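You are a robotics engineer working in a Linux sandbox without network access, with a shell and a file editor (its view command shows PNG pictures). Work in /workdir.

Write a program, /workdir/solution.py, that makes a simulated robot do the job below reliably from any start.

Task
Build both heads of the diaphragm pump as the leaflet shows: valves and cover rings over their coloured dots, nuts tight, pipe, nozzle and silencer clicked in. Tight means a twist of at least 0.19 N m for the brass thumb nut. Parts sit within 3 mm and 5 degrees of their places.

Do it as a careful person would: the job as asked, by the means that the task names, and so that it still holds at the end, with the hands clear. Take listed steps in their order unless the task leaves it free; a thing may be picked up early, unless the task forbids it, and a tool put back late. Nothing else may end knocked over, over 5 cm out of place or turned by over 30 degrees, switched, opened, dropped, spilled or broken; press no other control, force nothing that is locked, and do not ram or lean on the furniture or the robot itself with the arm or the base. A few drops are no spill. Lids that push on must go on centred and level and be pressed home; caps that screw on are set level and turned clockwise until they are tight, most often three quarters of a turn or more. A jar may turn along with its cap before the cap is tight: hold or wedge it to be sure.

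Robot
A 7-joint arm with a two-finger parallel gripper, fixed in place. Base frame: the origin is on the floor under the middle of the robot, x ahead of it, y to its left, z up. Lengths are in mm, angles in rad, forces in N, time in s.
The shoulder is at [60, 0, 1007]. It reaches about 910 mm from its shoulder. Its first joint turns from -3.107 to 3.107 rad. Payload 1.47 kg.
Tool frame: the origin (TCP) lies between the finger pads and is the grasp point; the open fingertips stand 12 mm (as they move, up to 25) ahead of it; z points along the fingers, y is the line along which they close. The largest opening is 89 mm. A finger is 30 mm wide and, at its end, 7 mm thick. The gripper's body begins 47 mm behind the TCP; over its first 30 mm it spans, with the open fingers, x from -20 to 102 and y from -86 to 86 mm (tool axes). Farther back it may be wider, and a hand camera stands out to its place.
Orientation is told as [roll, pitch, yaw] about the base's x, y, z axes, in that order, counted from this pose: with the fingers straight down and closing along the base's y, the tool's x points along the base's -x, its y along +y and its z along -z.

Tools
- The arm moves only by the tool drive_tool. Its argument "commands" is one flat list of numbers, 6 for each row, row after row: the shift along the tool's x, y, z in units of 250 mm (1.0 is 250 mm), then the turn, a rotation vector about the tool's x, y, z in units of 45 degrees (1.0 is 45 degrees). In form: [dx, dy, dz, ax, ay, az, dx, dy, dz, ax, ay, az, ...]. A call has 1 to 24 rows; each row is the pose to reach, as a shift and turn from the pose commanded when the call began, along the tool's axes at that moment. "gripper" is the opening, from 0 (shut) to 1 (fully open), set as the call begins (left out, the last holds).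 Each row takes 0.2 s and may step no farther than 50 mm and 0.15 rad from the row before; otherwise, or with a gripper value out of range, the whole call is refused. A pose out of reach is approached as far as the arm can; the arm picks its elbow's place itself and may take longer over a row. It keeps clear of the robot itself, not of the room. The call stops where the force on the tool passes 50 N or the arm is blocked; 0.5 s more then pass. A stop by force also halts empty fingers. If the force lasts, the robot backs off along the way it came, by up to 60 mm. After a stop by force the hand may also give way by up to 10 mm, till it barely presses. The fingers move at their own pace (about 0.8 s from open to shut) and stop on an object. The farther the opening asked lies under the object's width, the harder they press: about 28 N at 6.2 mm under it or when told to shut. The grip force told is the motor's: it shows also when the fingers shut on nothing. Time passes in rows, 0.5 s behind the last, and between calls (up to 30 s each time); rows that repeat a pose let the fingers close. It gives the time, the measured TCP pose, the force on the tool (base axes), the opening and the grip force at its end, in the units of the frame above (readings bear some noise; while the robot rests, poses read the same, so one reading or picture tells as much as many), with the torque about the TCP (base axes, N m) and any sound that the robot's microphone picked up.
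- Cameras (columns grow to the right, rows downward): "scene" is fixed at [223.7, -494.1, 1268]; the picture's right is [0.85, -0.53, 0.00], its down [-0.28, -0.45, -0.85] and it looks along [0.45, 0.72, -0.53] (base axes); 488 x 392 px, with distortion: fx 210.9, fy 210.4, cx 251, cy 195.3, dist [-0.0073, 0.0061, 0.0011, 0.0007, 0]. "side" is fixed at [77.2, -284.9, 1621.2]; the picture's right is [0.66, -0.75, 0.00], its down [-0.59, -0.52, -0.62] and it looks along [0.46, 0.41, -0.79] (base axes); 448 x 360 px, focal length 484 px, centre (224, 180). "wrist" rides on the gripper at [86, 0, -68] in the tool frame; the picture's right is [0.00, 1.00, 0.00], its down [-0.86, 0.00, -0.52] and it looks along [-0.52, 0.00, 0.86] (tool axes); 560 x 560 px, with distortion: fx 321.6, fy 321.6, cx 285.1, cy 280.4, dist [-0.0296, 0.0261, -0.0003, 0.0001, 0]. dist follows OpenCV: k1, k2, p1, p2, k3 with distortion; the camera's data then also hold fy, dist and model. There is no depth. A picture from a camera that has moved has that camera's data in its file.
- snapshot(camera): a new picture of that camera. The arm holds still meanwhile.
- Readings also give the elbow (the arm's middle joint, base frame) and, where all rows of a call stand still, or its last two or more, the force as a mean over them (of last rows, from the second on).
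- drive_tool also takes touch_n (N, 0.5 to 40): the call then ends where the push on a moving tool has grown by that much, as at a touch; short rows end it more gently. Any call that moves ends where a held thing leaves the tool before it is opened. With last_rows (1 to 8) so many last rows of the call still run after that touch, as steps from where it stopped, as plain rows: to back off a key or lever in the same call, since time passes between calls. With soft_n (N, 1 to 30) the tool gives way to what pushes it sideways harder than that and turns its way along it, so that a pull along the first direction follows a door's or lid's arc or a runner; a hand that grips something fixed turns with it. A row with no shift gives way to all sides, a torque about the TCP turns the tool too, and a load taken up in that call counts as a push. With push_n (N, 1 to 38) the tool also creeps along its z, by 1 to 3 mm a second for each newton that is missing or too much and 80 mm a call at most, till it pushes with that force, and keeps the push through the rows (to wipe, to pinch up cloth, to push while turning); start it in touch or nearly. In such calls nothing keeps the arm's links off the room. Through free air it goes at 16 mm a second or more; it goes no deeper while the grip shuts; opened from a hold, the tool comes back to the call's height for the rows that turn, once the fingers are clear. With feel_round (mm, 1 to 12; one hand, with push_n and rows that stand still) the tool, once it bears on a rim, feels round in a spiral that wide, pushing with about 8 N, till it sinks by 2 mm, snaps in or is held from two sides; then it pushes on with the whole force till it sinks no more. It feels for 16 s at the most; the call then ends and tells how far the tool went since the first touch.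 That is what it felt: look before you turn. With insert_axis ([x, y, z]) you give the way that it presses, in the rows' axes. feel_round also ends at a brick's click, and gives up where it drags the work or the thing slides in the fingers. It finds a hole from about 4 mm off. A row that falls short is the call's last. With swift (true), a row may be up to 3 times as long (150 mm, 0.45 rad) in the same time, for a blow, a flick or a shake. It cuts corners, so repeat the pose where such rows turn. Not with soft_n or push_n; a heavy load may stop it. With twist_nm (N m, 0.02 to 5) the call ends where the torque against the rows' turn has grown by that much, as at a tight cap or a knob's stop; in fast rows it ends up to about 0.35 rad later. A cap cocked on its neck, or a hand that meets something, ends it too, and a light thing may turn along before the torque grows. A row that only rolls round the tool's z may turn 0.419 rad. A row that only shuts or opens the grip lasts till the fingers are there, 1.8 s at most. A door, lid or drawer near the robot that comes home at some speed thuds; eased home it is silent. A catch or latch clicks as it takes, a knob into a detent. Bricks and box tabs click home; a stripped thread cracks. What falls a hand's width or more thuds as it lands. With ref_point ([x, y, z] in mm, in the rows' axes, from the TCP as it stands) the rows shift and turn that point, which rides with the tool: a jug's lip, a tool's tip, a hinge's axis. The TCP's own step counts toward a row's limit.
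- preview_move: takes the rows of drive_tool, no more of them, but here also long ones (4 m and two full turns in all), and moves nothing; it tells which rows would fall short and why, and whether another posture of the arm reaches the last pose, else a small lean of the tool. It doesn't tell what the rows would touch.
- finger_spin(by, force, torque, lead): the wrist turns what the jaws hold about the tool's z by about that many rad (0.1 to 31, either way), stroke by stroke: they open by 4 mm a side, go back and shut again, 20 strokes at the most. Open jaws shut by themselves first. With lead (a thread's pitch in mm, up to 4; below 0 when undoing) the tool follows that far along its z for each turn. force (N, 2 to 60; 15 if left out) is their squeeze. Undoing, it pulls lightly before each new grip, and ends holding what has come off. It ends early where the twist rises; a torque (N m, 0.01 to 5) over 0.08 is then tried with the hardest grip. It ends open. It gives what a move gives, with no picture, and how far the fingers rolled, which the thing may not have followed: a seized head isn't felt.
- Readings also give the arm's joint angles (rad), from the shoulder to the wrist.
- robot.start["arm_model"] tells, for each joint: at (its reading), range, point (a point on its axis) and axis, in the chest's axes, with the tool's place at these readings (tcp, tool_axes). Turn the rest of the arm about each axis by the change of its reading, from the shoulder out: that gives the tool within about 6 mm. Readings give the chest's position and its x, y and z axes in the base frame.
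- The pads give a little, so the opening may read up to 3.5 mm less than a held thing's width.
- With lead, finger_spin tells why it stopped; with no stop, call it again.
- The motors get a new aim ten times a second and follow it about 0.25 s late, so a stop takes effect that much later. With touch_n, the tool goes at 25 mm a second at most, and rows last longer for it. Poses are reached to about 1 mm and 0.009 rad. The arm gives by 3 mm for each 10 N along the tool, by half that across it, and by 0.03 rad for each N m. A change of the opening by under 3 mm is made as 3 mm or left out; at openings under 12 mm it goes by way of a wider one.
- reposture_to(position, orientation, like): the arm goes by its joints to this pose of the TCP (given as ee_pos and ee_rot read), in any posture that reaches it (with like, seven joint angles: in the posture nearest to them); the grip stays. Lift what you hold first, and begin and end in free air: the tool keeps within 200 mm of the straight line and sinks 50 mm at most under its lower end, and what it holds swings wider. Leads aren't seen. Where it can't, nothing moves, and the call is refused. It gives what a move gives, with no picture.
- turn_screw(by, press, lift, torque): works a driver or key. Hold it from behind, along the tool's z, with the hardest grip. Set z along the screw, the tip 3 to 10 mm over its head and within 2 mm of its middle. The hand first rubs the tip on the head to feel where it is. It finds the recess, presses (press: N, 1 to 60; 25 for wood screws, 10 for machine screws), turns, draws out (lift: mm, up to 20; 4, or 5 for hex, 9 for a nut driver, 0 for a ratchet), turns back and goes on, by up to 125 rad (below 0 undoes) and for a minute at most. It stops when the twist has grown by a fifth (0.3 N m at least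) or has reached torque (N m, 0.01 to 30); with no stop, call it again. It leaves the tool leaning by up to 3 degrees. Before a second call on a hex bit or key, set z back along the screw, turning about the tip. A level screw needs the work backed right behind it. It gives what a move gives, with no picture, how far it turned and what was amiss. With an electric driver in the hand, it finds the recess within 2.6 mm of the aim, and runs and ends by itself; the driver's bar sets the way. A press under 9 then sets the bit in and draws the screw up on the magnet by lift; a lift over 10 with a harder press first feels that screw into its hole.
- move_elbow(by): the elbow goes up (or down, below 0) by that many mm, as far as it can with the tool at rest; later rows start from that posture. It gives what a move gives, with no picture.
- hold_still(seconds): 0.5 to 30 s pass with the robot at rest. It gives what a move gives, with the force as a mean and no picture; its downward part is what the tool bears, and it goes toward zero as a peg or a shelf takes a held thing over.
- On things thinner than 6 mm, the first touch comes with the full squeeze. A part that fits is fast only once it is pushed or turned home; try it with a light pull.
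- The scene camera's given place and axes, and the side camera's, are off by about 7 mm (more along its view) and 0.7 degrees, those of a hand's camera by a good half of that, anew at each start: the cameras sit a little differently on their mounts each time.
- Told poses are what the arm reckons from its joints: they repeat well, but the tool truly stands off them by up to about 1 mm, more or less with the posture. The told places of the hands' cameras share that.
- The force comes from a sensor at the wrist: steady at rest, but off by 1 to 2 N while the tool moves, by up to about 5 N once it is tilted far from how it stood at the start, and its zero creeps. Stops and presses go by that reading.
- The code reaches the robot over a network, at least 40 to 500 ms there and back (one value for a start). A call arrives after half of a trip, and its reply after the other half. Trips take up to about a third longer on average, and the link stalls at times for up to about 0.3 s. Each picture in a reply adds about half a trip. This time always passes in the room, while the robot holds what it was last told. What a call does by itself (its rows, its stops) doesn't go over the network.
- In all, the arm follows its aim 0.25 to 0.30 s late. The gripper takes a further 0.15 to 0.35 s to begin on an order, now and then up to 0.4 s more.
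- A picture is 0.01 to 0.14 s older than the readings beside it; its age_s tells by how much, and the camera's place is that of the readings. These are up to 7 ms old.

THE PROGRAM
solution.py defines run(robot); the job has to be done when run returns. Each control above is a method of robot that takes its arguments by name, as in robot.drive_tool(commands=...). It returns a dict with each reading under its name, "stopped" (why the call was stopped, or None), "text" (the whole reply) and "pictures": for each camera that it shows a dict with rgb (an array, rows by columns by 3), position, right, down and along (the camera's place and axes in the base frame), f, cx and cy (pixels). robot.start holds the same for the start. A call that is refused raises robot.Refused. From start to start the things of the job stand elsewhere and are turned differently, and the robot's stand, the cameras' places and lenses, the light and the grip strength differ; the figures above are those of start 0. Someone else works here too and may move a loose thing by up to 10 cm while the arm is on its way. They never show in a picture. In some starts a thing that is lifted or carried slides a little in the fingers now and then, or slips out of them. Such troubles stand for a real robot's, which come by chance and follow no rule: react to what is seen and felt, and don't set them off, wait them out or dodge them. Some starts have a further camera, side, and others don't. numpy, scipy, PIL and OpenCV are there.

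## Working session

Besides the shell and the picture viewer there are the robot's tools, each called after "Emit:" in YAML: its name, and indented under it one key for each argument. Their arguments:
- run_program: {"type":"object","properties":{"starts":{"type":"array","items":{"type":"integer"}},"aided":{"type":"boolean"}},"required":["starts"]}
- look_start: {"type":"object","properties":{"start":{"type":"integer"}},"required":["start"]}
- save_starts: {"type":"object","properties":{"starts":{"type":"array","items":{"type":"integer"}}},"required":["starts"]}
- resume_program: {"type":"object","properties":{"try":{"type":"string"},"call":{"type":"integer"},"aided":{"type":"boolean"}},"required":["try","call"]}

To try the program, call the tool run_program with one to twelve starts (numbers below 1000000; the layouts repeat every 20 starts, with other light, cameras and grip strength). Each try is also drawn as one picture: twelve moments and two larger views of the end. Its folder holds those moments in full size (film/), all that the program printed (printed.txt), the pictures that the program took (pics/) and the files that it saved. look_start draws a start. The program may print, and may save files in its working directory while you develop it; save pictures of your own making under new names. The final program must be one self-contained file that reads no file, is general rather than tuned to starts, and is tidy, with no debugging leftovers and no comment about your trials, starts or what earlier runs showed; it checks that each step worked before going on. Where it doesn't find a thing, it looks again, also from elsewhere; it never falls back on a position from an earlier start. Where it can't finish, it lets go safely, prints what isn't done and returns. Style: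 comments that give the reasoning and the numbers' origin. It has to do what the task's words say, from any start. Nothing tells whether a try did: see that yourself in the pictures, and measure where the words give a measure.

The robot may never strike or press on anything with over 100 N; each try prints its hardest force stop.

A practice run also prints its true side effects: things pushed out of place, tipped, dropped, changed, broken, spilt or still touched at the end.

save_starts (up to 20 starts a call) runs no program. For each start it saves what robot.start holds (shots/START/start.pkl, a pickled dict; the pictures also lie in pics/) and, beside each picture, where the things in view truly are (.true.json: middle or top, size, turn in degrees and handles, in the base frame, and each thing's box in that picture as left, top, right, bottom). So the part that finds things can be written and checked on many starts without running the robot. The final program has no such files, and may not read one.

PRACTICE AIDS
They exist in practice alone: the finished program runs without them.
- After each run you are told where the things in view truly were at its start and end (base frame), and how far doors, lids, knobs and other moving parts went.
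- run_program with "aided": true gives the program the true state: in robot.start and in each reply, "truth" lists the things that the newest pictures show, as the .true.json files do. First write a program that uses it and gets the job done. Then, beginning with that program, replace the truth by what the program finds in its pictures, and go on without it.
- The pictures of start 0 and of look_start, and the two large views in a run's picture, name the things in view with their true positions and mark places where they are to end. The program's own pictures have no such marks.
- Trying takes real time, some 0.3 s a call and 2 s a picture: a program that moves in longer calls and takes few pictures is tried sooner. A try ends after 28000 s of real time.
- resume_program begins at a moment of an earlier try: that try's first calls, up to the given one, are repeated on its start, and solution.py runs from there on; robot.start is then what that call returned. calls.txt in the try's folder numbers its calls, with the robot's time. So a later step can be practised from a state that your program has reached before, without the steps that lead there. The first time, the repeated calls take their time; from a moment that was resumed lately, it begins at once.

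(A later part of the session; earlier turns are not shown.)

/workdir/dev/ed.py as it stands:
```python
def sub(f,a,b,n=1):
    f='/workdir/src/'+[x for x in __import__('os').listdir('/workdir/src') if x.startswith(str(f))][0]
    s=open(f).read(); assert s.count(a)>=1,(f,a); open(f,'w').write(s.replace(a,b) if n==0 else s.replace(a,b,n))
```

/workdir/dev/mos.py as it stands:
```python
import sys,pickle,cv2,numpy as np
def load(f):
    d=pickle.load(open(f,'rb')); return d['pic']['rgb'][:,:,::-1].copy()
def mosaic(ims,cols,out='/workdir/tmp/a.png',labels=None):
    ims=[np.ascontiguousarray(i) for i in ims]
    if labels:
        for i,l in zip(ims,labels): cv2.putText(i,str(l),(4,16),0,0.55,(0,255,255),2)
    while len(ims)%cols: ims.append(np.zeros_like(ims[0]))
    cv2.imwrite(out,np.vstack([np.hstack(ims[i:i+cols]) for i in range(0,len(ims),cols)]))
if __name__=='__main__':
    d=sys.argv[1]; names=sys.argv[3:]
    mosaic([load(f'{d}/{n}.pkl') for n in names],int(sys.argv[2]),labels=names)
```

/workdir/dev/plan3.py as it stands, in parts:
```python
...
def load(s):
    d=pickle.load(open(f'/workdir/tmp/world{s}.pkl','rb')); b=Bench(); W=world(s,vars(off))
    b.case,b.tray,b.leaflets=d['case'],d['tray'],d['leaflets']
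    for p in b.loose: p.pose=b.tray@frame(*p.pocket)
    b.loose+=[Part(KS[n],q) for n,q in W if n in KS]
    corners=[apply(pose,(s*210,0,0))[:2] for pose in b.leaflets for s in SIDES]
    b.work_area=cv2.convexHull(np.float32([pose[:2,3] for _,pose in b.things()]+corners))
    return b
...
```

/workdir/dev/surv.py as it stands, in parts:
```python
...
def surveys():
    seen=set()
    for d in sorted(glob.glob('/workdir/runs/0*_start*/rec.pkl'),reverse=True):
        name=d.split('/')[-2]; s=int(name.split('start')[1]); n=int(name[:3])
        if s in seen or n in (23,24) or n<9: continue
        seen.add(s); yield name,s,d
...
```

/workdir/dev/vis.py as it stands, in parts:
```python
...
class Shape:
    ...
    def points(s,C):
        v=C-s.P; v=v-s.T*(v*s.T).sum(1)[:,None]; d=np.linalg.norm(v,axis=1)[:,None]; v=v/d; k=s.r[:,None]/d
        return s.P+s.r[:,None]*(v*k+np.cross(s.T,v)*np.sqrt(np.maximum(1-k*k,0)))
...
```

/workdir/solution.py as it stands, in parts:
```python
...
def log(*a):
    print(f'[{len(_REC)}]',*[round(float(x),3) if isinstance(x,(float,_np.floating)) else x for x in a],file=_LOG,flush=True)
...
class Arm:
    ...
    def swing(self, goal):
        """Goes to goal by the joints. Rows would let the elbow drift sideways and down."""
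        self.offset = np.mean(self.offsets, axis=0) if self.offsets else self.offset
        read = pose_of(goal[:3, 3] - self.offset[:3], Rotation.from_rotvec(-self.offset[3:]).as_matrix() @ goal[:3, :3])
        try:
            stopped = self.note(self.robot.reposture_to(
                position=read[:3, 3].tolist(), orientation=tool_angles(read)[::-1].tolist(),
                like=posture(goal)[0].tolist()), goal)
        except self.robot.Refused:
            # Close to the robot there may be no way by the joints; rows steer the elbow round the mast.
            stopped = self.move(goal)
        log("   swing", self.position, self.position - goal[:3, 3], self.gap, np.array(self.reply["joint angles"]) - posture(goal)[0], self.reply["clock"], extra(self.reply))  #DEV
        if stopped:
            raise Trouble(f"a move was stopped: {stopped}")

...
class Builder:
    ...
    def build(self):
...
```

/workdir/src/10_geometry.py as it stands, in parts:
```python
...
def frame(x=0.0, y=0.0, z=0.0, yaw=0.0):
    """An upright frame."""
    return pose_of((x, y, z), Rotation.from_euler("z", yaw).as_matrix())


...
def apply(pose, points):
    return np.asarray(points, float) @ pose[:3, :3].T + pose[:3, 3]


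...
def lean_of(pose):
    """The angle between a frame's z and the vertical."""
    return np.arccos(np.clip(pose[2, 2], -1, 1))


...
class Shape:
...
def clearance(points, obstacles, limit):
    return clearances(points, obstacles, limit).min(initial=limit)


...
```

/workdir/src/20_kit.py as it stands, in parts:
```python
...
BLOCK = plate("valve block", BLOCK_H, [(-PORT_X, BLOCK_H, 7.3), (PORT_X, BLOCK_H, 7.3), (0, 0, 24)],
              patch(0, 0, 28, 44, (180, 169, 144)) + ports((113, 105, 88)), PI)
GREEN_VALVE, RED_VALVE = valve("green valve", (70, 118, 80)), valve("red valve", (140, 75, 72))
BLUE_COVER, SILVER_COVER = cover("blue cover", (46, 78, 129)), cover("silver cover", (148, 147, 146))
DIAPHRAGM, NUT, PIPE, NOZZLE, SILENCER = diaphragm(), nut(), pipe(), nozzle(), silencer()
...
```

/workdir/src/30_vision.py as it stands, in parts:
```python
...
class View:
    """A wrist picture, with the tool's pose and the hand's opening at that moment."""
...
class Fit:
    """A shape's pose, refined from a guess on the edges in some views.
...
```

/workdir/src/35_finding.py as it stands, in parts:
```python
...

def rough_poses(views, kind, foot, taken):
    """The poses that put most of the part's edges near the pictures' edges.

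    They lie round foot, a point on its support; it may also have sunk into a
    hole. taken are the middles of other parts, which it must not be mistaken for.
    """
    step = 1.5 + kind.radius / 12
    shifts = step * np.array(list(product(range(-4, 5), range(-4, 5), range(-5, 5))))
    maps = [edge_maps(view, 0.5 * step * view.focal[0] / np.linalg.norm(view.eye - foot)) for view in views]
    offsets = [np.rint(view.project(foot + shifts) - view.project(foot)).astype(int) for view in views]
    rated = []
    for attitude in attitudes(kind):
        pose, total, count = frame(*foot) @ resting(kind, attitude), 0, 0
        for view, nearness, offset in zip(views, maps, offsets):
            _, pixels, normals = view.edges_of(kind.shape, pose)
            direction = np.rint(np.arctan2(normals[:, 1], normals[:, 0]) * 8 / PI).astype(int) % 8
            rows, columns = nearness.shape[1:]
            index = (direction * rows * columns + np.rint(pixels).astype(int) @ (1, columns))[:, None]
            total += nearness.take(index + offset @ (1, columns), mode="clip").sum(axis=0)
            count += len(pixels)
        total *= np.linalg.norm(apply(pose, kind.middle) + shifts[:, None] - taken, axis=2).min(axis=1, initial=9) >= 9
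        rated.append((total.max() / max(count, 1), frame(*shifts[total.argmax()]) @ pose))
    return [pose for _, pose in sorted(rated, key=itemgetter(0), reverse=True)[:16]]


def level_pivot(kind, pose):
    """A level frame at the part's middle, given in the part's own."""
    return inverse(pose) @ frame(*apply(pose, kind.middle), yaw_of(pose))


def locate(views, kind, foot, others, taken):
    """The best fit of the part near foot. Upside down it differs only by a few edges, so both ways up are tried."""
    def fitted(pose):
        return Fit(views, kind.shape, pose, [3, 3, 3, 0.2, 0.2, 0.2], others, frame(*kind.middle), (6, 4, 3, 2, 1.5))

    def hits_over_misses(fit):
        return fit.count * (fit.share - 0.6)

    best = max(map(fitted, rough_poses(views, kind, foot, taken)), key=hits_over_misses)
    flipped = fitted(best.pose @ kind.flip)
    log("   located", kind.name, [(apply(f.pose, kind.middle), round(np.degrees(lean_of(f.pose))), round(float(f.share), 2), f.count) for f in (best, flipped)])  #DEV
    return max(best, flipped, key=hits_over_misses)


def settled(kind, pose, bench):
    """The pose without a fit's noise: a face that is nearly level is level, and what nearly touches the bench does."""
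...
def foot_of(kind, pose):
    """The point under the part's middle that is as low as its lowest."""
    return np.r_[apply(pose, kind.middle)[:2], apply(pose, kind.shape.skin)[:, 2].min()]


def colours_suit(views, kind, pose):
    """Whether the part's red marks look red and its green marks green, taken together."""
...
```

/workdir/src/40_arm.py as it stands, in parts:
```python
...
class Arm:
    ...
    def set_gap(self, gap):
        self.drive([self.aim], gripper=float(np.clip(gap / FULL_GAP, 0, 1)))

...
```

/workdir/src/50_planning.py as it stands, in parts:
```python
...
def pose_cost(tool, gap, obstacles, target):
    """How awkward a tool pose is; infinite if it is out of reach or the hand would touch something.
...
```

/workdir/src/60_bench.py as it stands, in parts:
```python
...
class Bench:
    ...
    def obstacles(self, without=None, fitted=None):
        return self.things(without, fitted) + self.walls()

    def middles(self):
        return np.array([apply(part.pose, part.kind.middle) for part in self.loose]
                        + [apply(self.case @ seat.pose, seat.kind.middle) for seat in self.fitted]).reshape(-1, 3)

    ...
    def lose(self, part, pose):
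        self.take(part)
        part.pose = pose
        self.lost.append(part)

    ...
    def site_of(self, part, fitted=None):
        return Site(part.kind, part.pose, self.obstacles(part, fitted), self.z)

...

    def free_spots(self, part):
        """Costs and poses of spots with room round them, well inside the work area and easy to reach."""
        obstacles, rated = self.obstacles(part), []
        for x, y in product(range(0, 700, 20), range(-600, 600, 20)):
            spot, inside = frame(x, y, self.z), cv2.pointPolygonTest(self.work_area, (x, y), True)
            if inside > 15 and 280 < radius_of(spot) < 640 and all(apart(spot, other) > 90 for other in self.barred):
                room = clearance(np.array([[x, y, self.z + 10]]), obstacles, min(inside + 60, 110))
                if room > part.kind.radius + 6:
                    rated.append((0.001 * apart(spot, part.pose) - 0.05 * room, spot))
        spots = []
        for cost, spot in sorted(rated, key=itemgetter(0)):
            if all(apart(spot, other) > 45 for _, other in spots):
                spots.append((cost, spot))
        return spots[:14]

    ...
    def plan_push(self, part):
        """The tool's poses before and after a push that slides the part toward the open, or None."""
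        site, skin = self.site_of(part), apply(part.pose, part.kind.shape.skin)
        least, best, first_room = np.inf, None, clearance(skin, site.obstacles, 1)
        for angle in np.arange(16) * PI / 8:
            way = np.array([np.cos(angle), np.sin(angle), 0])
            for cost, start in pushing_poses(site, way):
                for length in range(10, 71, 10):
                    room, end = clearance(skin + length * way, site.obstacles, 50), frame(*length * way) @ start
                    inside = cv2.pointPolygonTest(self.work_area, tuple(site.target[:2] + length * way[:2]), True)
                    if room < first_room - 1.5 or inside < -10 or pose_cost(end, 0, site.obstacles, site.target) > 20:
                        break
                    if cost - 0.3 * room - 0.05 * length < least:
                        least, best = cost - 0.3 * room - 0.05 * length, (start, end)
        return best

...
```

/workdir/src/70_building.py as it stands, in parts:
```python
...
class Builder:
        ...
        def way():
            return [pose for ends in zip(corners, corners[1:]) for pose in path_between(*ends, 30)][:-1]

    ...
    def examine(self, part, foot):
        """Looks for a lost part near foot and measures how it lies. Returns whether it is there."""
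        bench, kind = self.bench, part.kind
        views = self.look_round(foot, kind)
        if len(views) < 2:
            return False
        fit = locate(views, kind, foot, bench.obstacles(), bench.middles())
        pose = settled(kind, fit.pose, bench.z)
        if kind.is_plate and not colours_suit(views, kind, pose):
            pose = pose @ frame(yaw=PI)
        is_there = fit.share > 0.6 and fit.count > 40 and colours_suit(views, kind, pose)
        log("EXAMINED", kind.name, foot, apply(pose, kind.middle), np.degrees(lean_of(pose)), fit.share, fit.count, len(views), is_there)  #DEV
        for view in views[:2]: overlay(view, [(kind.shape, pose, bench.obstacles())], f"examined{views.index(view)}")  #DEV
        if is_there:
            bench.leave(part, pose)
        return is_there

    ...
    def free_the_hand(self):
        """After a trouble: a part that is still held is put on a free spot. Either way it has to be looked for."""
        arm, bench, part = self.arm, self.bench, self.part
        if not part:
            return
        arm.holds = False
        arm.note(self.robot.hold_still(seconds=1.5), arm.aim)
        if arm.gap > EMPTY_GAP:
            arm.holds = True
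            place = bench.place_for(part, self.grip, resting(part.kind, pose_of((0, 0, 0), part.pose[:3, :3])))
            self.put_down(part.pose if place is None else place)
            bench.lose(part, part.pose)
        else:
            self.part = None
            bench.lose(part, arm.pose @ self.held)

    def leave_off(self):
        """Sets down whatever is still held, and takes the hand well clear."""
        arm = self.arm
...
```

View /workdir/tmp/a.png

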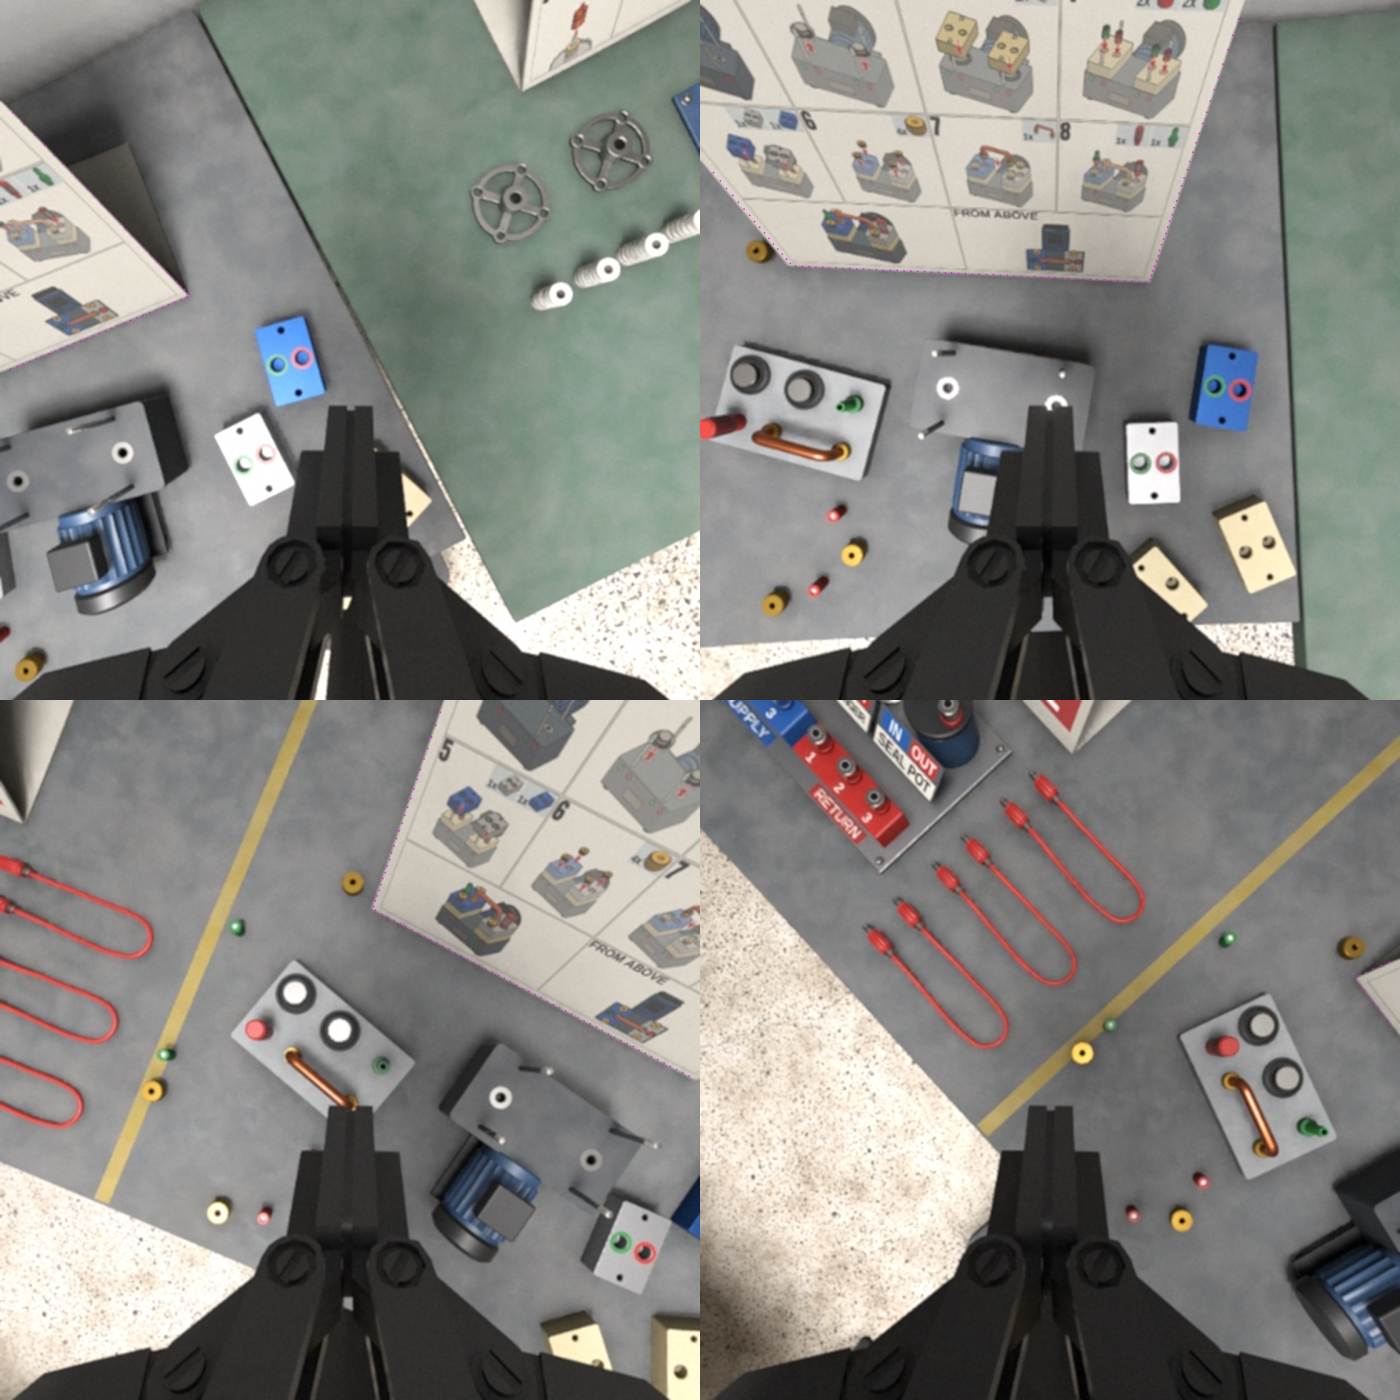

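```bash
cd /workdir && grep -E "^\[(60[0-9]|61[0-9]|62[0-2])\]" runs/027_start194/log.txt | grep -v offset | cut -c1-220; grep -E "TROUBLE|EXAMINED|located|likely|seen |PART|ASIDE|SEATED|RIGHT|in hand|gripped|entered|lowered|put down" runs/027_start194/log.txt | awk -F'[][]' '$2>600 && $2<1080' | cut -c1-260
```

```text
[600]    drive 1 {'gripper': 0.4157303370786517} [ 601.78 -183.05  915.3 ] [0.34 0.19 0.17] [-0.2  0.6 -0.5] 36.3 [0.   1.7  0.01] 
[601]    swing [ 514.59 -107.64  909.8 ] [0.12 0.23 0.41] 36.3 [-0.05 -0.    0.05  0.   -0.   -0.    0.  ] 1251.8 
[602]    swing [427.59 -32.84 903.5 ] [ 0.09 -0.33 -0.14] 36.3 [-0.01  0.    0.01  0.    0.   -0.    0.  ] 1254.1 
[603]    swing [340.39  42.66 897.6 ] [-0.13 -0.19 -0.3 ] 36.3 [-0.    0.    0.01  0.    0.   -0.    0.01] 1255.6 
[604]    drive 7 {'touch_n': 6.0} [341.29  42.66 785.3 ] [ 0.77 -0.19  0.  ] [ 0.   0.6 -0.3] 36.3 [ 0.01  2.9  -0.1 ] 
[606] seen thumb nut [ 0.56  0.05  0.    0.    0.   -0.  ] 0.795 134 grip [1.57 0.   0.  ] 37
[607]    drive 5 {'touch_n': 4.5} [340.49  42.86 768.3 ] [ 0.16 -0.51  0.  ] [ 0.   0.6 -0.3] 36.3 [ 0.01  2.91 -0.1 ] 
[608]    drive 5 {'touch_n': 4.5} [340.79  42.76 752.6 ] [ 0.46 -0.61  0.2 ] [0.1 0.8 0.2] 36.3 [ 0.01  2.91 -0.1 ] 
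[611]    drive 1 {'gripper': 0.0} [340.79  42.76 752.7 ] [ 0.46 -0.61  0.3 ] [ 0.1  0.6 -0.5] 24.8 [ 0.01  2.91 -0.11] 
[611] gripped [ 0.13  0.14 -0.1   0.    0.    0.  ] 0.777 24.8 [ 0.1  0.6 -0.5]
[613] closed [-0.21  0.43 -0.   -0.   -0.    0.  ] 0.764
[614]    drive 3 {} [339.79  43.36 758.  ] [-0.54 -0.01 -0.4 ] [-0.1  0.6 -0.9] 24.8 [ 0.01  2.91 -0.11] 
[615]    drive 3 {} [339.99  43.26 790.8 ] [-0.34 -0.11 -0.13] [-0.3  0.6 -1.2] 24.8 [ 0.01  2.9  -0.11] 
[616] TROUBLE the part slipped out of the fingers
[619]    drive 6 {} [408.19 -55.24 791.21] [   0.      0.2  -106.73] [ 0.   0.9 -0.1] 0.0 [-0.14  2.67 -0.15] stopped in row 1: the held thing left the tool
[619] TROUBLE a move was stopped: stopped in row 1: the held thing left the tool; the commanded pose is now the measured one
[621]    drive 6 {} [407.79 -55.24 897.91] [-0.4   0.   -0.03] [ 0.   0.5 -0.3] 0.0 [-0.13  2.56 -0.12] 
[622]    swing [408.29 -55.74 993.61] [ 0.3  -0.5   0.59] 0.0 [ 0.01 -0.   -0.01  0.   -0.   -0.    0.01] 1286.5 
[606] seen thumb nut [ 0.56  0.05  0.    0.    0.   -0.  ] 0.795 134 grip [1.57 0.   0.  ] 37
[611] gripped [ 0.13  0.14 -0.1   0.    0.    0.  ] 0.777 24.8 [ 0.1  0.6 -0.5]
[616] TROUBLE the part slipped out of the fingers
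[619] TROUBLE a move was stopped: stopped in row 1: the held thing left the tool; the commanded pose is now the measured one
[648]    likely thumb nut [(0.93, [397.0, 16.0, 720.0]), (0.81, [396.0, 16.0, 720.0]), (0.33, [602.0, -182.0, 854.0]), (0.3, [408.0, -55.0, 720.0]), (0.22, [520.0, 80.0, 776.0])]
[689]    located thumb nut [(array([397.44,  16.14, 725.14]), 2, 0.71, 666), (array([397.5 ,  16.16, 728.75]), 179, 0.65, 774)]
[689] EXAMINED thumb nut [396.67  16.44 720.5 ] [397.44  16.14 727.95] 0.001 0.715 666 5 True
[689] PART thumb nut [-55.  -35.5 118.2] 1.064 1430.6
[697] seen thumb nut [-0.22  0.17 -0.    0.   -0.   -0.  ] 0.479 133 grip [1.57 0.   0.  ] 37
[699] TROUBLE the thumb nut is no longer where it was seen
[728]    likely thumb nut [(1.0, [396.0, 16.0, 720.0]), (0.94, [396.0, 16.0, 720.0]), (0.36, [600.0, -182.0, 854.0]), (0.32, [524.0, 106.0, 776.0]), (0.3, [397.0, 16.0, 720.0])]
[769]    located thumb nut [(array([397.29,  16.18, 725.34]), 4, 0.68, 666), (array([397.29,  15.96, 728.44]), 179, 0.63, 776)]
[769] EXAMINED thumb nut [396.41  16.37 720.5 ] [397.29  16.18 727.95] 0.004 0.682 666 5 True
[769] PART thumb nut [-55.  -35.5 118.2] 1.064 1603.3
[777] seen thumb nut [ 0.17 -0.78  0.   -0.   -0.   -0.  ] 0.543 134 grip [1.57 0.   0.  ] 37
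[782] gripped [-0.01 -0.33 -1.36 -0.    0.   -0.  ] 0.606 23.9 [0.1 0.5 0.3]
[798] in hand [-0.01 -0.05  0.48] [ 0.   -0.01 -0.  ] 0.568 108
[800] entered [ 0.1  -0.19  5.68] [ 0.1 -0.6 -0.7]
[801] lowered [-0.3  -0.19  1.18] [ 0.7 -0.8 -0.5]
[805] SEATED thumb nut [-0.11  0.29] -3.286 0.795 119
[805] TROUBLE the thumb nut does not sit right
[833]    likely thumb nut [(0.6, [493.0, -176.0, 839.0]), (0.49, [600.0, -184.0, 854.0]), (0.3, [492.0, -176.0, 841.0]), (0.3, [608.0, -148.0, 839.0]), (0.29, [488.0, -176.0, 839.0])]
[871]    located thumb nut [(array([ 491.68, -175.18,  845.91]), 175, 0.71, 703), (array([ 491.61, -175.25,  842.69]), 1, 0.69, 594)]
[871] EXAMINED thumb nut [ 492.54 -175.92  838.7 ] [ 491.68 -175.18  845.91] 179.992 0.707 703 5 True
[871] ASIDE thumb nut [ 491.68 -175.18] [380.  -12.7] [179.99 101.46]
[877] seen thumb nut [-0.12  1.09 -0.   -0.    0.    0.  ] 0.662 135 grip [-1.57  0.34 -3.14] 37
[882] gripped [ 0.24  0.31 -0.22 -0.   -0.    0.  ] 0.707 24.8 [1.  0.  1.9]
[894] in hand [-0.    0.02 -0.98] [-0.    0.02 -0.01] 0.593 134
[895] put down [0.72 0.58 0.58] [-0.2  1.5  0.3]
[942]    located thumb nut [(array([381.98, -16.63, 732.78]), 88, 0.69, 758), (array([382.2 , -17.34, 733.62]), 93, 0.53, 765)]
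[942] EXAMINED thumb nut [380.73 -19.42 720.5 ] [381.98 -16.63 732.56] 90.0 0.687 758 5 True
[942] ASIDE thumb nut [381.88  -9.18] [ 539.43 -301.37] [90.   11.46]
[949] seen thumb nut [ 0.18  1.16 -0.   -0.    0.   -0.15] 0.903 134 grip [1.57 1.2  0.  ] 37
[954] gripped [ 0.19 -0.38  0.31  0.    0.    0.87] 0.837 23.9 [ 0.7  0.6 -0.3]
[983] in hand [-0.   -0.01  0.02] [ 0.   -0.    0.01] 0.806 88
[984] put down [ 0.24  0.59 -0.36] [0.6 0.8 0.9]
[1026]    located thumb nut [(array([ 539.61, -300.34,  728.1 ]), 1, 0.88, 676), (array([ 539.81, -300.34,  728.75]), 178, 0.55, 777)]
[1026] EXAMINED thumb nut [ 540.23 -299.39  720.5 ] [ 539.61 -300.34  727.95] 0.0 0.878 676 5 True
[1026] PART thumb nut [-55.  -35.5 118.2] 1.064 2101.1
[1034] seen thumb nut [ 0.35 -0.1   0.    0.    0.    0.  ] 0.802 133 grip [1.57 0.   0.  ] 37
[1039] gripped [ 0.08 -0.3   0.47  0.   -0.   -0.  ] 0.763 24.5 [0.3 0.7 0.1]
[1057] in hand [-0.02 -0.02  0.07] [-0.    0.02 -0.  ] 0.777 107
[1059] entered [0.09 0.46 7.34] [-0.8  0.6  0.4]
[1063] SEATED thumb nut [-0.25  0.21] 6.009 0.87 133
[1071] SEATED thumb nut [-0.15  0.26] 0.055 0.854 120
[1071] PART thumb nut [-55.   35.5 118.2] 1.064 2338.9
[1078] seen thumb nut [ 0.19  0.33  0.    0.   -0.    0.  ] 0.785 134 grip [1.57 0.   0.  ] 37
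```

```bash
cd /workdir && grep -E "TROUBLE|EXAMINED|located|likely|seen |PART|ASIDE|SEATED|RIGHT|in hand|gripped|entered|lowered|put down|check dia" runs/027_start181/log.txt | awk -F'[][]' '$2>120 && $2<880' | cut -c1-300; ls runs/027_start181/*.jpg runs/027_start194/*.jpg
```

```text
[122] SEATED diaphragm [ 0.14 -0.03] 0.026 0.898 163
[122] PART diaphragm [55.   0.  66.2] 2.436 253.0
[131] seen diaphragm [0.72 0.14 0.   0.   0.   0.  ] 0.866 209 grip [1.57 0.   0.  ] 38
[136] gripped [-0.01 -0.26  0.41  0.    0.   -0.  ] 0.899 25.5 [-0.8  0.7  0.6]
[156] TROUBLE the part slipped out of the fingers
[186]    likely diaphragm [(0.6, [524.0, -97.0, 776.0]), (0.3, [523.0, -97.0, 788.0]), (0.29, [525.0, -153.0, 721.0]), (0.2, [414.0, -114.0, 799.0]), (0.19, [597.0, -78.0, 721.0])]
[228]    located diaphragm [(array([524.14, -97.02, 773.76]), 0, 0.0, 0), (array([524.14, -97.02, 773.76]), 180, 0.0, 0)]
[228] EXAMINED diaphragm [524.14 -97.02 775.66] [524.14 -97.02 773.76] 0.0 0.0 0 5 False
[265]    located diaphragm [(array([ 528.15, -109.79,  796.  ]), 126, 0.16, 706), (array([ 526.88, -110.09,  796.83]), 47, 0.14, 1024)]
[265] EXAMINED diaphragm [523.38 -96.65 787.66] [ 528.15 -109.79  796.  ] 126.124 0.161 706 5 False
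[304]    located diaphragm [(array([ 511.18, -142.21,  749.24]), 97, 0.33, 382), (array([ 510.17, -141.34,  749.96]), 72, 0.29, 188)]
[304] EXAMINED diaphragm [ 525.   -153.    721.46] [ 510.17 -141.34  749.96] 71.549 0.286 188 5 False
[341]    located diaphragm [(array([ 415.54, -115.59,  788.12]), 3, 0.65, 308), (array([ 415.54, -115.59,  788.12]), 177, 0.0, 25)]
[341] EXAMINED diaphragm [ 414.   -114.    799.26] [ 415.54 -115.59  788.12] 0.001 0.653 308 5 True
[341] PART diaphragm [55.   0.  66.2] 5.064 637.7
[347] seen diaphragm [0. 0. 0. 0. 0. 0.] 0.0 0 grip [1.57 0.   0.  ] 38
[349] TROUBLE the diaphragm is no longer where it was seen
[378]    likely diaphragm [(0.3, [416.0, -116.0, 776.0]), (0.28, [225.0, -129.0, 721.0]), (0.26, [414.0, -114.0, 799.0]), (0.16, [405.0, -186.0, 721.0]), (0.13, [441.0, -180.0, 721.0])]
[417]    located diaphragm [(array([ 416.67, -115.76,  792.19]), 162, 0.39, 522), (array([ 415.34, -115.85,  787.68]), 19, 0.38, 639)]
[417] EXAMINED diaphragm [ 415.54 -115.59  776.32] [ 416.67 -115.76  792.19] 161.764 0.387 522 5 False
[443]    located diaphragm [(array([ 231.51, -138.95,  740.2 ]), 89, 0.6, 728), (array([ 231.24, -138.87,  739.57]), 90, 0.53, 780)]
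[443] EXAMINED diaphragm [ 225.   -129.    721.46] [ 231.51 -138.95  744.46] 90.0 0.6 728 3 False
[482]    located diaphragm [(array([ 416.62, -115.66,  791.23]), 161, 0.42, 507), (array([ 415.96, -115.89,  788.46]), 1, 0.59, 572)]
[482] EXAMINED diaphragm [ 414.   -114.    799.26] [ 415.96 -115.89  788.46] 0.0 0.588 572 5 False
[521]    located diaphragm [(array([ 419.52, -169.76,  741.41]), 75, 0.17, 634), (array([ 417.32, -168.56,  741.04]), 107, 0.16, 850)]
[521] EXAMINED diaphragm [ 405.   -186.    721.46] [ 419.52 -169.76  743.58] 74.631 0.168 634 5 False
[521] TROUBLE no diaphragm was found
[550]    likely diaphragm [(0.13, [492.0, -216.0, 721.0]), (0.11, [444.0, -180.0, 721.0]), (0.08, [597.0, -72.0, 721.0]), (0.08, [504.0, -21.0, 721.0]), (0.08, [426.0, -48.0, 799.0])]
[590]    located diaphragm [(array([ 511.84, -224.77,  734.17]), 39, 0.4, 80), (array([ 511.84, -224.77,  734.17]), 141, 0.0, 0)]
[590] EXAMINED diaphragm [ 492.   -216.    721.46] [ 511.84 -224.77  738.14] 141.418 0.0 0 5 False
[631]    located diaphragm [(array([ 430.28, -164.78,  734.43]), 85, 0.26, 635), (array([ 429.63, -162.62,  733.66]), 97, 0.24, 852)]
[631] EXAMINED diaphragm [ 444.   -180.    721.46] [ 430.28 -164.78  744.46] 89.992 0.256 635 5 False
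[679]    located diaphragm [(array([587.95, -79.52, 732.57]), 179, 0.76, 765), (array([588.  , -79.5 , 731.66]), 4, 0.48, 1104)]
[679] EXAMINED diaphragm [597.   -72.   721.46] [587.95 -79.52 733.26] 180.0 0.759 765 5 True
[679] ASIDE diaphragm [587.95 -79.52] [360. 140.] [180. 180.]
[684] seen diaphragm [-0.02 -0.78 -0.   -0.   -0.    0.  ] 0.878 78 grip [-1.57 -0.06 -3.14] 58
[689] gripped [ 0.    0.19 -0.25 -0.   -0.    0.  ] 0.866 46.0 [-0.2 -0.2  0.4]
[707] in hand [-0.05 -0.08 -0.38] [0.02 0.03 0.  ] 0.564 151
[708] put down [-0.46 -0.63 -0.11] [-0.3 -0.2  1. ]
[747]    located diaphragm [(array([359.78, 138.66, 732.31]), 180, 0.85, 934), (array([359.89, 138.7 , 730.71]), 2, 0.51, 1334)]
[747] EXAMINED diaphragm [359.54 139.37 721.46] [359.78 138.66 733.26] 180.0 0.849 934 5 True
[747] ASIDE diaphragm [359.78 138.66] [360.14 139.86] [180.    74.48]
[757] seen diaphragm [ 1.23  1.3  -0.    0.    0.    0.  ] 0.89 182 grip [-1.57 -1.16 -3.14] 58
[762] gripped [-0.01 -0.77 -1.44 -0.    0.    0.  ] 0.716 45.6 [-0.4 -0.8  0. ]
[791] in hand [-0.08 -0.03 -1.23] [ 0.   -0.01  0.04] 0.943 157
[792] put down [-0.28  0.7   1.03] [-0.6 -0.2  0.3]
[831]    located diaphragm [(array([351.79, 152.07, 733.25]), 31, 0.76, 1282), (array([353.01, 151.05, 735.93]), 149, 0.63, 989)]
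[831] EXAMINED diaphragm [359.72 140.7  721.46] [351.79 152.07 733.66] 30.507 0.762 1282 5 True
[831] PART diaphragm [55.   0.  66.2] 2.252 1585.2
[843] seen diaphragm [ 0.14  0.14 -0.   -0.    0.   -0.47] 0.804 240 grip [1.57 0.   0.  ] 38
[848] gripped [ 0.5   0.83 -2.14 -0.   -0.    0.73] 0.879 25.8 [-0.3 -0.5  1. ]
[872] in hand [-0.03  0.03  0.18] [-0.   -0.   -0.01] 0.723 162
[874] entered [ 0.06 -0.03  9.41] [-0.4  0.6  2.1]
[875] lowered [-0.24  0.27  9.11] [-0.6  0.4  1.2]
runs/027_start181/o0157_trouble.jpg
runs/027_start181/o0228_examined0.jpg
runs/027_start181/o0228_examined1.jpg
runs/027_start181/o0265_examined0.jpg
runs/027_start181/o0265_examined1.jpg
runs/027_start181/o0304_examined0.jpg
runs/027_start181/o0304_examined1.jpg
runs/027_start181/o0341_examined0.jpg
runs/027_start181/o0341_examined1.jpg
runs/027_start181/o0347_unseen.jpg
runs/027_start181/o0350_trouble.jpg
runs/027_start181/o0417_examined0.jpg
runs/027_start181/o0417_examined1.jpg
runs/027_start181/o0443_examined0.jpg
runs/027_start181/o0443_examined1.jpg
runs/027_start181/o0482_examined0.jpg
runs/027_start181/o0482_examined1.jpg
runs/027_start181/o0521_examined0.jpg
runs/027_start181/o0521_examined1.jpg
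runs/027_start181/o0522_trouble.jpg
runs/027_start181/o0590_examined0.jpg
runs/027_start181/o0590_examined1.jpg
runs/027_start181/o0631_examined0.jpg
runs/027_start181/o0631_examined1.jpg
runs/027_start181/o0679_examined0.jpg
runs/027_start181/o0679_examined1.jpg
runs/027_start181/o0747_examined0.jpg
runs/027_start181/o0747_examined1.jpg
runs/027_start181/o0831_examined0.jpg
runs/027_start181/o0831_examined1.jpg
runs/027_start181/o1337_trouble.jpg
runs/027_start181/o1401_examined0.jpg
runs/027_start181/o1401_examined1.jpg
runs/027_start181/o1479_examined0.jpg
runs/027_start181/o1479_examined1.jpg
runs/027_start181/o1559_examined0.jpg
runs/027_start181/o1559_examined1.jpg
runs/027_start181/o1636_examined0.jpg
runs/027_start181/o1636_examined1.jpg
runs/027_start194/o0285_unseen.jpg
runs/027_start194/o0288_trouble.jpg
runs/027_start194/o0359_examined0.jpg
runs/027_start194/o0359_examined1.jpg
runs/027_start194/o0617_trouble.jpg
runs/027_start194/o0620_trouble.jpg
runs/027_start194/o0689_examined0.jpg
runs/027_start194/o0689_examined1.jpg
runs/027_start194/o0697_unseen.jpg
runs/027_start194/o0700_trouble.jpg
runs/027_start194/o0769_examined0.jpg
runs/027_start194/o0769_examined1.jpg
runs/027_start194/o0806_trouble.jpg
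runs/027_start194/o0871_examined0.jpg
runs/027_start194/o0871_examined1.jpg
runs/027_start194/o0942_examined0.jpg
runs/027_start194/o0942_examined1.jpg
runs/027_start194/o1026_examined0.jpg
runs/027_start194/o1026_examined1.jpg
```

```bash
cd /workdir && python3 - <<'E'
import cv2,numpy as np
fs=['runs/027_start181/o0157_trouble.jpg','runs/027_start181/o0341_examined0.jpg','runs/027_start181/o0679_examined0.jpg','runs/027_start194/o0689_examined0.jpg','runs/027_start194/o0689_examined1.jpg','runs/027_start194/o0806_trouble.jpg']
ims=[cv2.imread(f) for f in fs]
ims=[cv2.resize(im if i<3 else im[330:790,330:790],(460,460),interpolation=cv2.INTER_AREA) for i,im in enumerate(ims)]
cv2.imwrite('tmp/a.png',np.vstack([np.hstack(ims[:3]),np.hstack(ims[3:])]))
E
grep -E "^\[(15[0-8])\]" runs/027_start181/log.txt | grep -v offset | cut -c1-200; cat dev/replay.py
```

```text
[150]    drive 3 {} [525.75  -8.35 889.93] [ 0.77 -0.25  0.29] [-0.5  0.3 -0.1] 25.5 [-0.1   2.18  0.7 ] 
[151]    swing [524.95 -22.75 889.33] [ 0.15  0.12 -0.31] 25.5 [ 0.12  0.   -0.12  0.    0.01 -0.   -0.01] 301.1 
[152]    drive 2 {} [525.15 -22.75 904.73] [0.35 0.12 0.09] [-0.7  0.4 -0.1] 25.5 [-0.12  2.16  0.74] 
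[153]    swing [524.65 -37.45 904.23] [ 0.03  0.18 -0.41] 25.5 [ 0.13  0.   -0.14  0.    0.01 -0.   -0.01] 303.9 
[154]    drive 2 {} [524.45 -37.65 919.43] [-0.17 -0.02 -0.21] [-0.6  0.4 -0.4] 25.5 [-0.14  2.14  0.78] 
[155]    swing [524.05 -97.35 919.53] [ 0.16 -0.65 -0.11] 25.5 [ 0.19  0.   -0.2   0.    0.02 -0.   -0.01] 306.7 
[156] TROUBLE the part slipped out of the fingers
import sys,time; sys.path.insert(0,'/workdir/dev')
import off
from off import *
off.check_map=lambda b:None
off.DEG=D; off.SKIP_NUTS=True
class Fake:
    class Refused(Exception): pass
    def __init__(s,rec): s.rec=rec; s.i=0; s.start=rec[0][2]
    def __getattr__(s,n):
        def f(**kw):
            s.i+=1; assert s.rec[s.i][0]==n,(s.i,n,s.rec[s.i][0])
            o=dict(s.rec[s.i][2])
            if n=='snapshot': o['pictures']={'wrist':picof(s.rec,s.i)}
            return o
        return f
def surveyed(run):
    b=Builder(Fake(loadrun(run))); b.survey(); return b
```

View /workdir/tmp/a.png

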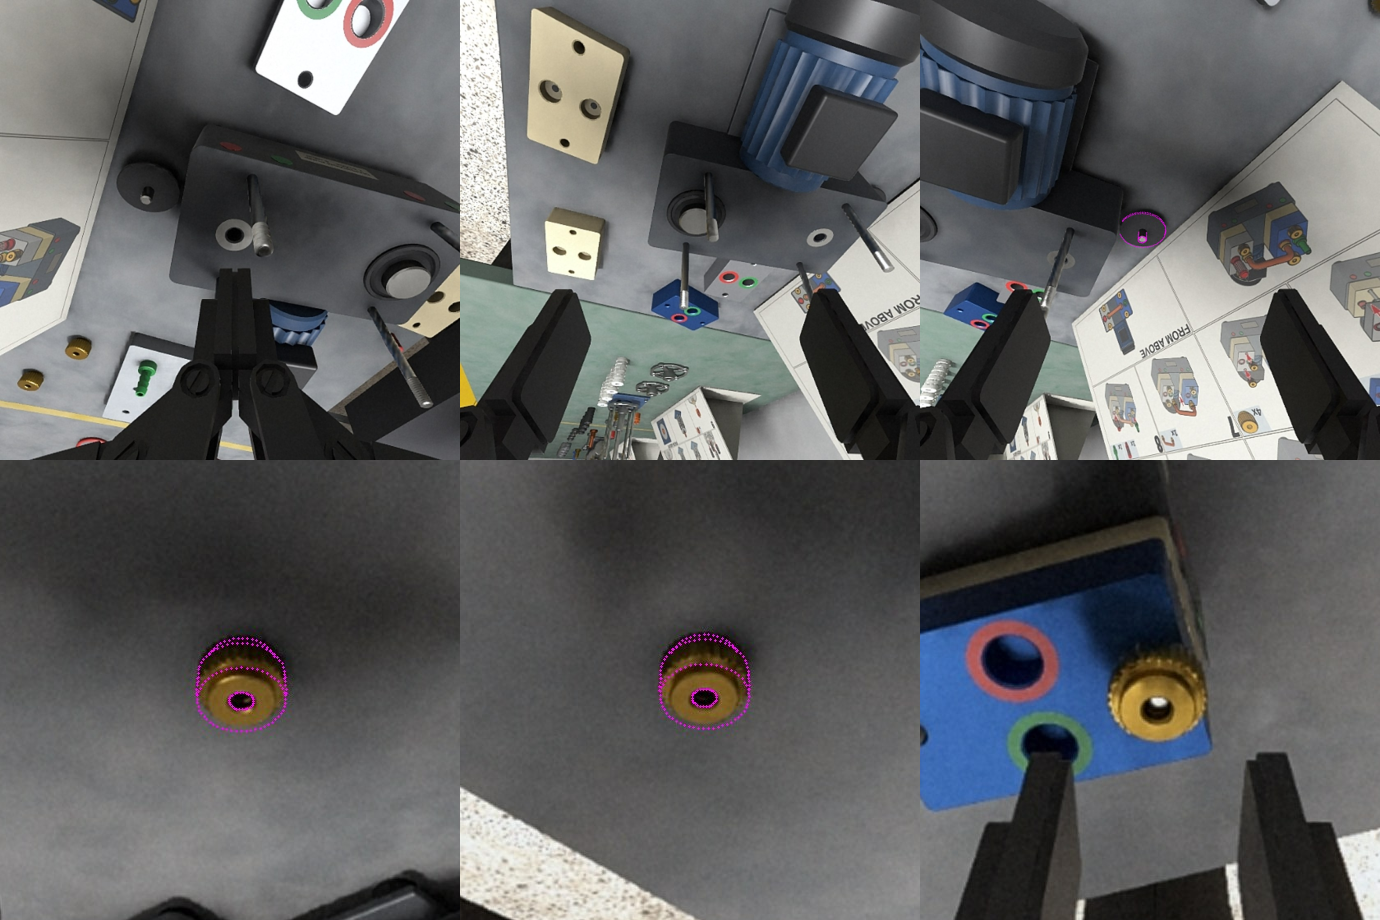

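```bash
cd /workdir && cat > dev/exdump.py <<'E'
# replays a run with its own solution.py and dumps the arguments of every examination
import sys,os,glob,pickle,cv2,numpy as np
def loadrun(d):
    out=[]; f=open(d+'/rec.pkl','rb')
    while True:
        try: out.append(pickle.load(f))
        except EOFError: return out
class Done(BaseException): pass
class Fake:
    class Refused(Exception): pass
    def __init__(s,rec): s.rec=rec; s.i=0; s.start=rec[0][2]
    def __getattr__(s,n):
        def f(**kw):
            if s.i+1>=len(s.rec): raise Done()
            if s.rec[s.i+1][0]!=n:
                if n=='reposture_to': raise Fake.Refused()
                print('diverged',s.i,n,s.rec[s.i+1][0]); raise Done()
            s.i+=1; o=dict(s.rec[s.i][2])
            if n=='snapshot':
                p=dict(o['pictures']['wrist']); p['rgb']=cv2.imdecode(p['rgb'],1); o['pictures']={'wrist':p}
            return o
        return f
os.chdir('/workdir/tmp')
for d in sys.argv[1:]:
    d='/workdir/'+d; name=d.split('/')[-1]; last=[int(l[1:l.index(']')]) for l in open(d+'/log.txt') if 'EXAMINED' in l]
    if not last or os.path.exists(f'/workdir/tmp/exam_{name}.pkl'): continue
    G={}; exec(open(d+'/solution.py').read(),G); G['log']=lambda *a:None; G['overlay']=lambda *a,**k:None
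    fake=Fake(loadrun(d)); out=[]; old=G['locate']
    def locate(views,kind,foot,others,taken):
        fit=old(views,kind,foot,others,taken)
        out.append(dict(call=fake.i,views=[{k:(v.astype('uint8') if k=='rgb' else v) for k,v in vars(w).items() if k!='tones'} for w in views],kind=kind.name,foot=foot,others=[(s.solids,p) for s,p in others],taken=taken,z=b.bench.z,pose=fit.pose,share=fit.share,count=fit.count))
        if fake.i>=last[-1]: raise Done()
        return fit
    G['locate']=locate; b=G['Builder'](fake)
    try: b.build()
    except Done: pass
    pickle.dump(out,open(f'/workdir/tmp/exam_{name}.pkl','wb')); print(name,len(out),len(last),flush=True)
E
grep -c EXAMINED runs/02[2-7]_*/log.txt | grep -v ":0"; L=$(grep -l EXAMINED runs/02[5-7]_*/log.txt | xargs -n1 dirname); A=$(echo "$L" | awk 'NR%2==0'); B=$(echo "$L" | awk 'NR%2==1'); (OMP_NUM_THREADS=1 nohup python3 dev/exdump.py $A > tmp/ex0.txt 2>&1 &) ; (OMP_NUM_THREADS=1 nohup python3 dev/exdump.py $B > tmp/ex1.txt 2>&1 &); sleep 560; cat tmp/ex0.txt tmp/ex1.txt | grep -v Trouble
```

```text
runs/022_start121/log.txt:1
runs/022_start124/log.txt:4
runs/022_start129/log.txt:1
runs/022_start131/log.txt:2
runs/022_start133/log.txt:4
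runs/025_start144/log.txt:2
runs/025_start151/log.txt:3
runs/025_start153/log.txt:4
runs/026_start160/log.txt:1
runs/026_start165/log.txt:6
runs/026_start171/log.txt:1
runs/026_start174/log.txt:24
runs/026_start175/log.txt:1
runs/027_start180/log.txt:2
runs/027_start181/log.txt:17
runs/027_start188/log.txt:1
runs/027_start192/log.txt:6
runs/027_start193/log.txt:6
runs/027_start194/log.txt:6
runs/027_start196/log.txt:1
runs/027_start198/log.txt:2
diverged 59 drive_tool reposture_to
025_start151 0 3
026_start160 1 1
026_start171 1 1
026_start175 1 1
diverged 57 drive_tool reposture_to
025_start144 0 2
diverged 59 drive_tool reposture_to
025_start153 0 4
026_start165 6 6
```

```bash
cd /workdir && python3 - <<'E'
import sys; sys.path.insert(0,'dev')
from ed import sub
sub(60,"""    def free_spots(self, part):""","""    def depth_inside(self, point):
        return cv2.pointPolygonTest(self.work_area, (float(point[0]), float(point[1])), True)

    def free_spots(self, part):""")
sub(60,"spot, inside = frame(x, y, self.z), cv2.pointPolygonTest(self.work_area, (x, y), True)","spot, inside = frame(x, y, self.z), self.depth_inside((x, y))")
sub(60,'''        """The tool's poses before and after a push that slides the part toward the open, or None."""
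        site, skin = self.site_of(part), apply(part.pose, part.kind.shape.skin)
        least, best, first_room = np.inf, None, clearance(skin, site.obstacles, 1)
''','''        """The tool's poses before and after a push that slides the part toward the open, or None.

        It may glide along what it lies against, but not into it, nor out of the work area.
        """
        site, skin = self.site_of(part), apply(part.pose, part.kind.shape.skin)
        least_room, least_depth = clearance(skin, site.obstacles, 1) - 1.5, min(self.depth_inside(site.target), 15) - 2
        least, best = np.inf, None
''')
sub(60,"""                    inside = cv2.pointPolygonTest(self.work_area, tuple(site.target[:2] + length * way[:2]), True)
                    if room < first_room - 1.5 or inside < -10 or pose_cost(end, 0, site.obstacles, site.target) > 20:
""","""                    if (room < least_room or self.depth_inside(site.target + length * way) < least_depth
                            or pose_cost(end, 0, site.obstacles, site.target) > 20):
""")
sub(70,"""            self.part = None
            bench.lose(part, arm.pose @ self.held)
""","""            self.part = None
            bench.lose(part, arm.pose @ self.held)
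            # Till the fingers have been opened, the robot would stop the next move for the loss.
            arm.set_gap(self.grip.release)
""")
E
sleep 500; cat tmp/ex0.txt tmp/ex1.txt | grep -v Trouble
```

```text
diverged 59 drive_tool reposture_to
025_start151 0 3
026_start160 1 1
026_start171 1 1
026_start175 1 1
027_start181 17 17
027_start192 6 6
diverged 57 drive_tool reposture_to
025_start144 0 2
diverged 59 drive_tool reposture_to
025_start153 0 4
026_start165 6 6
026_start174 24 24
027_start180 2 2
027_start188 1 1
```

```bash
cd /workdir && python3 - <<'E'
import sys; sys.path.insert(0,'dev')
from ed import sub
sub(35,'''def rough_poses(views, kind, foot, taken):
    """The poses that put most of the part's edges near the pictures' edges.

    They lie round foot, a point on its support; it may also have sunk into a
    hole. taken are the middles of other parts, which it must not be mistaken for.
    """''','''def is_vacant(points, taken):
    """Whether a part's middle could lie at these points; no two parts' middles (taken) come within 9 mm."""
    return np.linalg.norm(points[..., None, :] - taken, axis=-1).min(axis=-1, initial=9) >= 9


def rough_poses(views, kind, foot, taken):
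    """The poses that put most of the part's edges near the pictures' edges.

    They lie round foot, a point on its support; it may also have sunk into a hole.
    """''')
sub(35,"total *= np.linalg.norm(apply(pose, kind.middle) + shifts[:, None] - taken, axis=2).min(axis=1, initial=9) >= 9","total *= is_vacant(apply(pose, kind.middle) + shifts, taken)")
sub(35,'''def locate(views, kind, foot, others, taken):''','''def locate(views, kind, foot, bench, others, taken):''')
sub(35,'''        return Fit(views, kind.shape, pose, [3, 3, 3, 0.2, 0.2, 0.2], others, frame(*kind.middle), (6, 4, 3, 2, 1.5))
''','''        fit = Fit(views, kind.shape, pose, [3, 3, 3, 0.2, 0.2, 0.2], others, frame(*kind.middle), (6, 4, 3, 2, 1.5))
        if foot_of(kind, fit.pose)[2] > bench - 1.5:
            return fit
        # Sunk into the bench, the wrong way up might suit better than the right one.
        pose = settled(kind, fit.pose, bench)
        return Fit(views, kind.shape, pose, [2, 2, 0.1, 0, 0, 0.05], others, level_pivot(kind, pose), (3, 2, 1.5))
''')
sub(70,"fit = locate(views, kind, foot, bench.obstacles(), bench.middles())","fit = locate(views, kind, foot, bench.z, bench.obstacles(), bench.middles())")
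sub(70,"        is_there = fit.share > 0.6 and fit.count > 40 and colours_suit(views, kind, pose)\n",
"""        is_there = (fit.share > 0.6 and fit.count > 40 and colours_suit(views, kind, pose)
                    and is_vacant(apply(pose, kind.middle), bench.middles()))
""")
E
cat > dev/exam1.py <<'E'
import sys,time; sys.path.insert(0,'/workdir/dev')
import off
from off import *
K={k.name:k for k in (GREEN_VALVE,RED_VALVE,NUT,BLOCK,BLUE_COVER,SILVER_COVER,PIPE,NOZZLE,SILENCER,DIAPHRAGM)}
def cases(pat):
    for f in sorted(glob.glob(f'/workdir/tmp/exam_{pat}.pkl')):
        for e in pickle.load(open(f,'rb')):
            vs=[]
            for d in e['views']:
                v=View.__new__(View); v.__dict__.update(d); v.rgb=v.rgb.astype(np.float32); v.tones=20*np.sqrt(v.rgb+8); vs.append(v)
            e['views']=vs; e['others']=[(Shape([],s),p) for s,p in e['others']]; e['kind']=K[e['kind']]; e['name']=f[-7:-4]
            yield e
if __name__=='__main__':
  for i,e in enumerate(cases(sys.argv[1])):
    if i%int(sys.argv[3])!=int(sys.argv[2]) or (e['share']<0.45 and e['name']=='174'): continue
    k=e['kind']; L=[]; off.log=lambda *a:L.append(a[-1]); t0=time.time()
    f=locate(e['views'],k,e['foot'],e['z'],e['others'],e['taken']); m=apply(f.pose,k.middle)
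    print(e['name'],e['call'],k.name,'old',apply(e['pose'],k.middle).round(1),round(np.degrees(lean_of(e['pose']))),round(e['share'],2),'new',[(x[0].round(1).tolist()[2],)+x[1:] for x in L[0]],'->',round(np.degrees(lean_of(f.pose))),'' if is_vacant(m,e['taken']) else 'TAKEN',flush=True)
E
sleep 400; cat tmp/ex0.txt tmp/ex1.txt | grep -v Trouble | tail -8; pgrep -f exdump
```

```text
diverged 59 drive_tool reposture_to
025_start153 0 4
026_start165 6 6
026_start174 24 24
027_start180 2 2
027_start188 1 1
027_start193 6 6
027_start196 1 1
```

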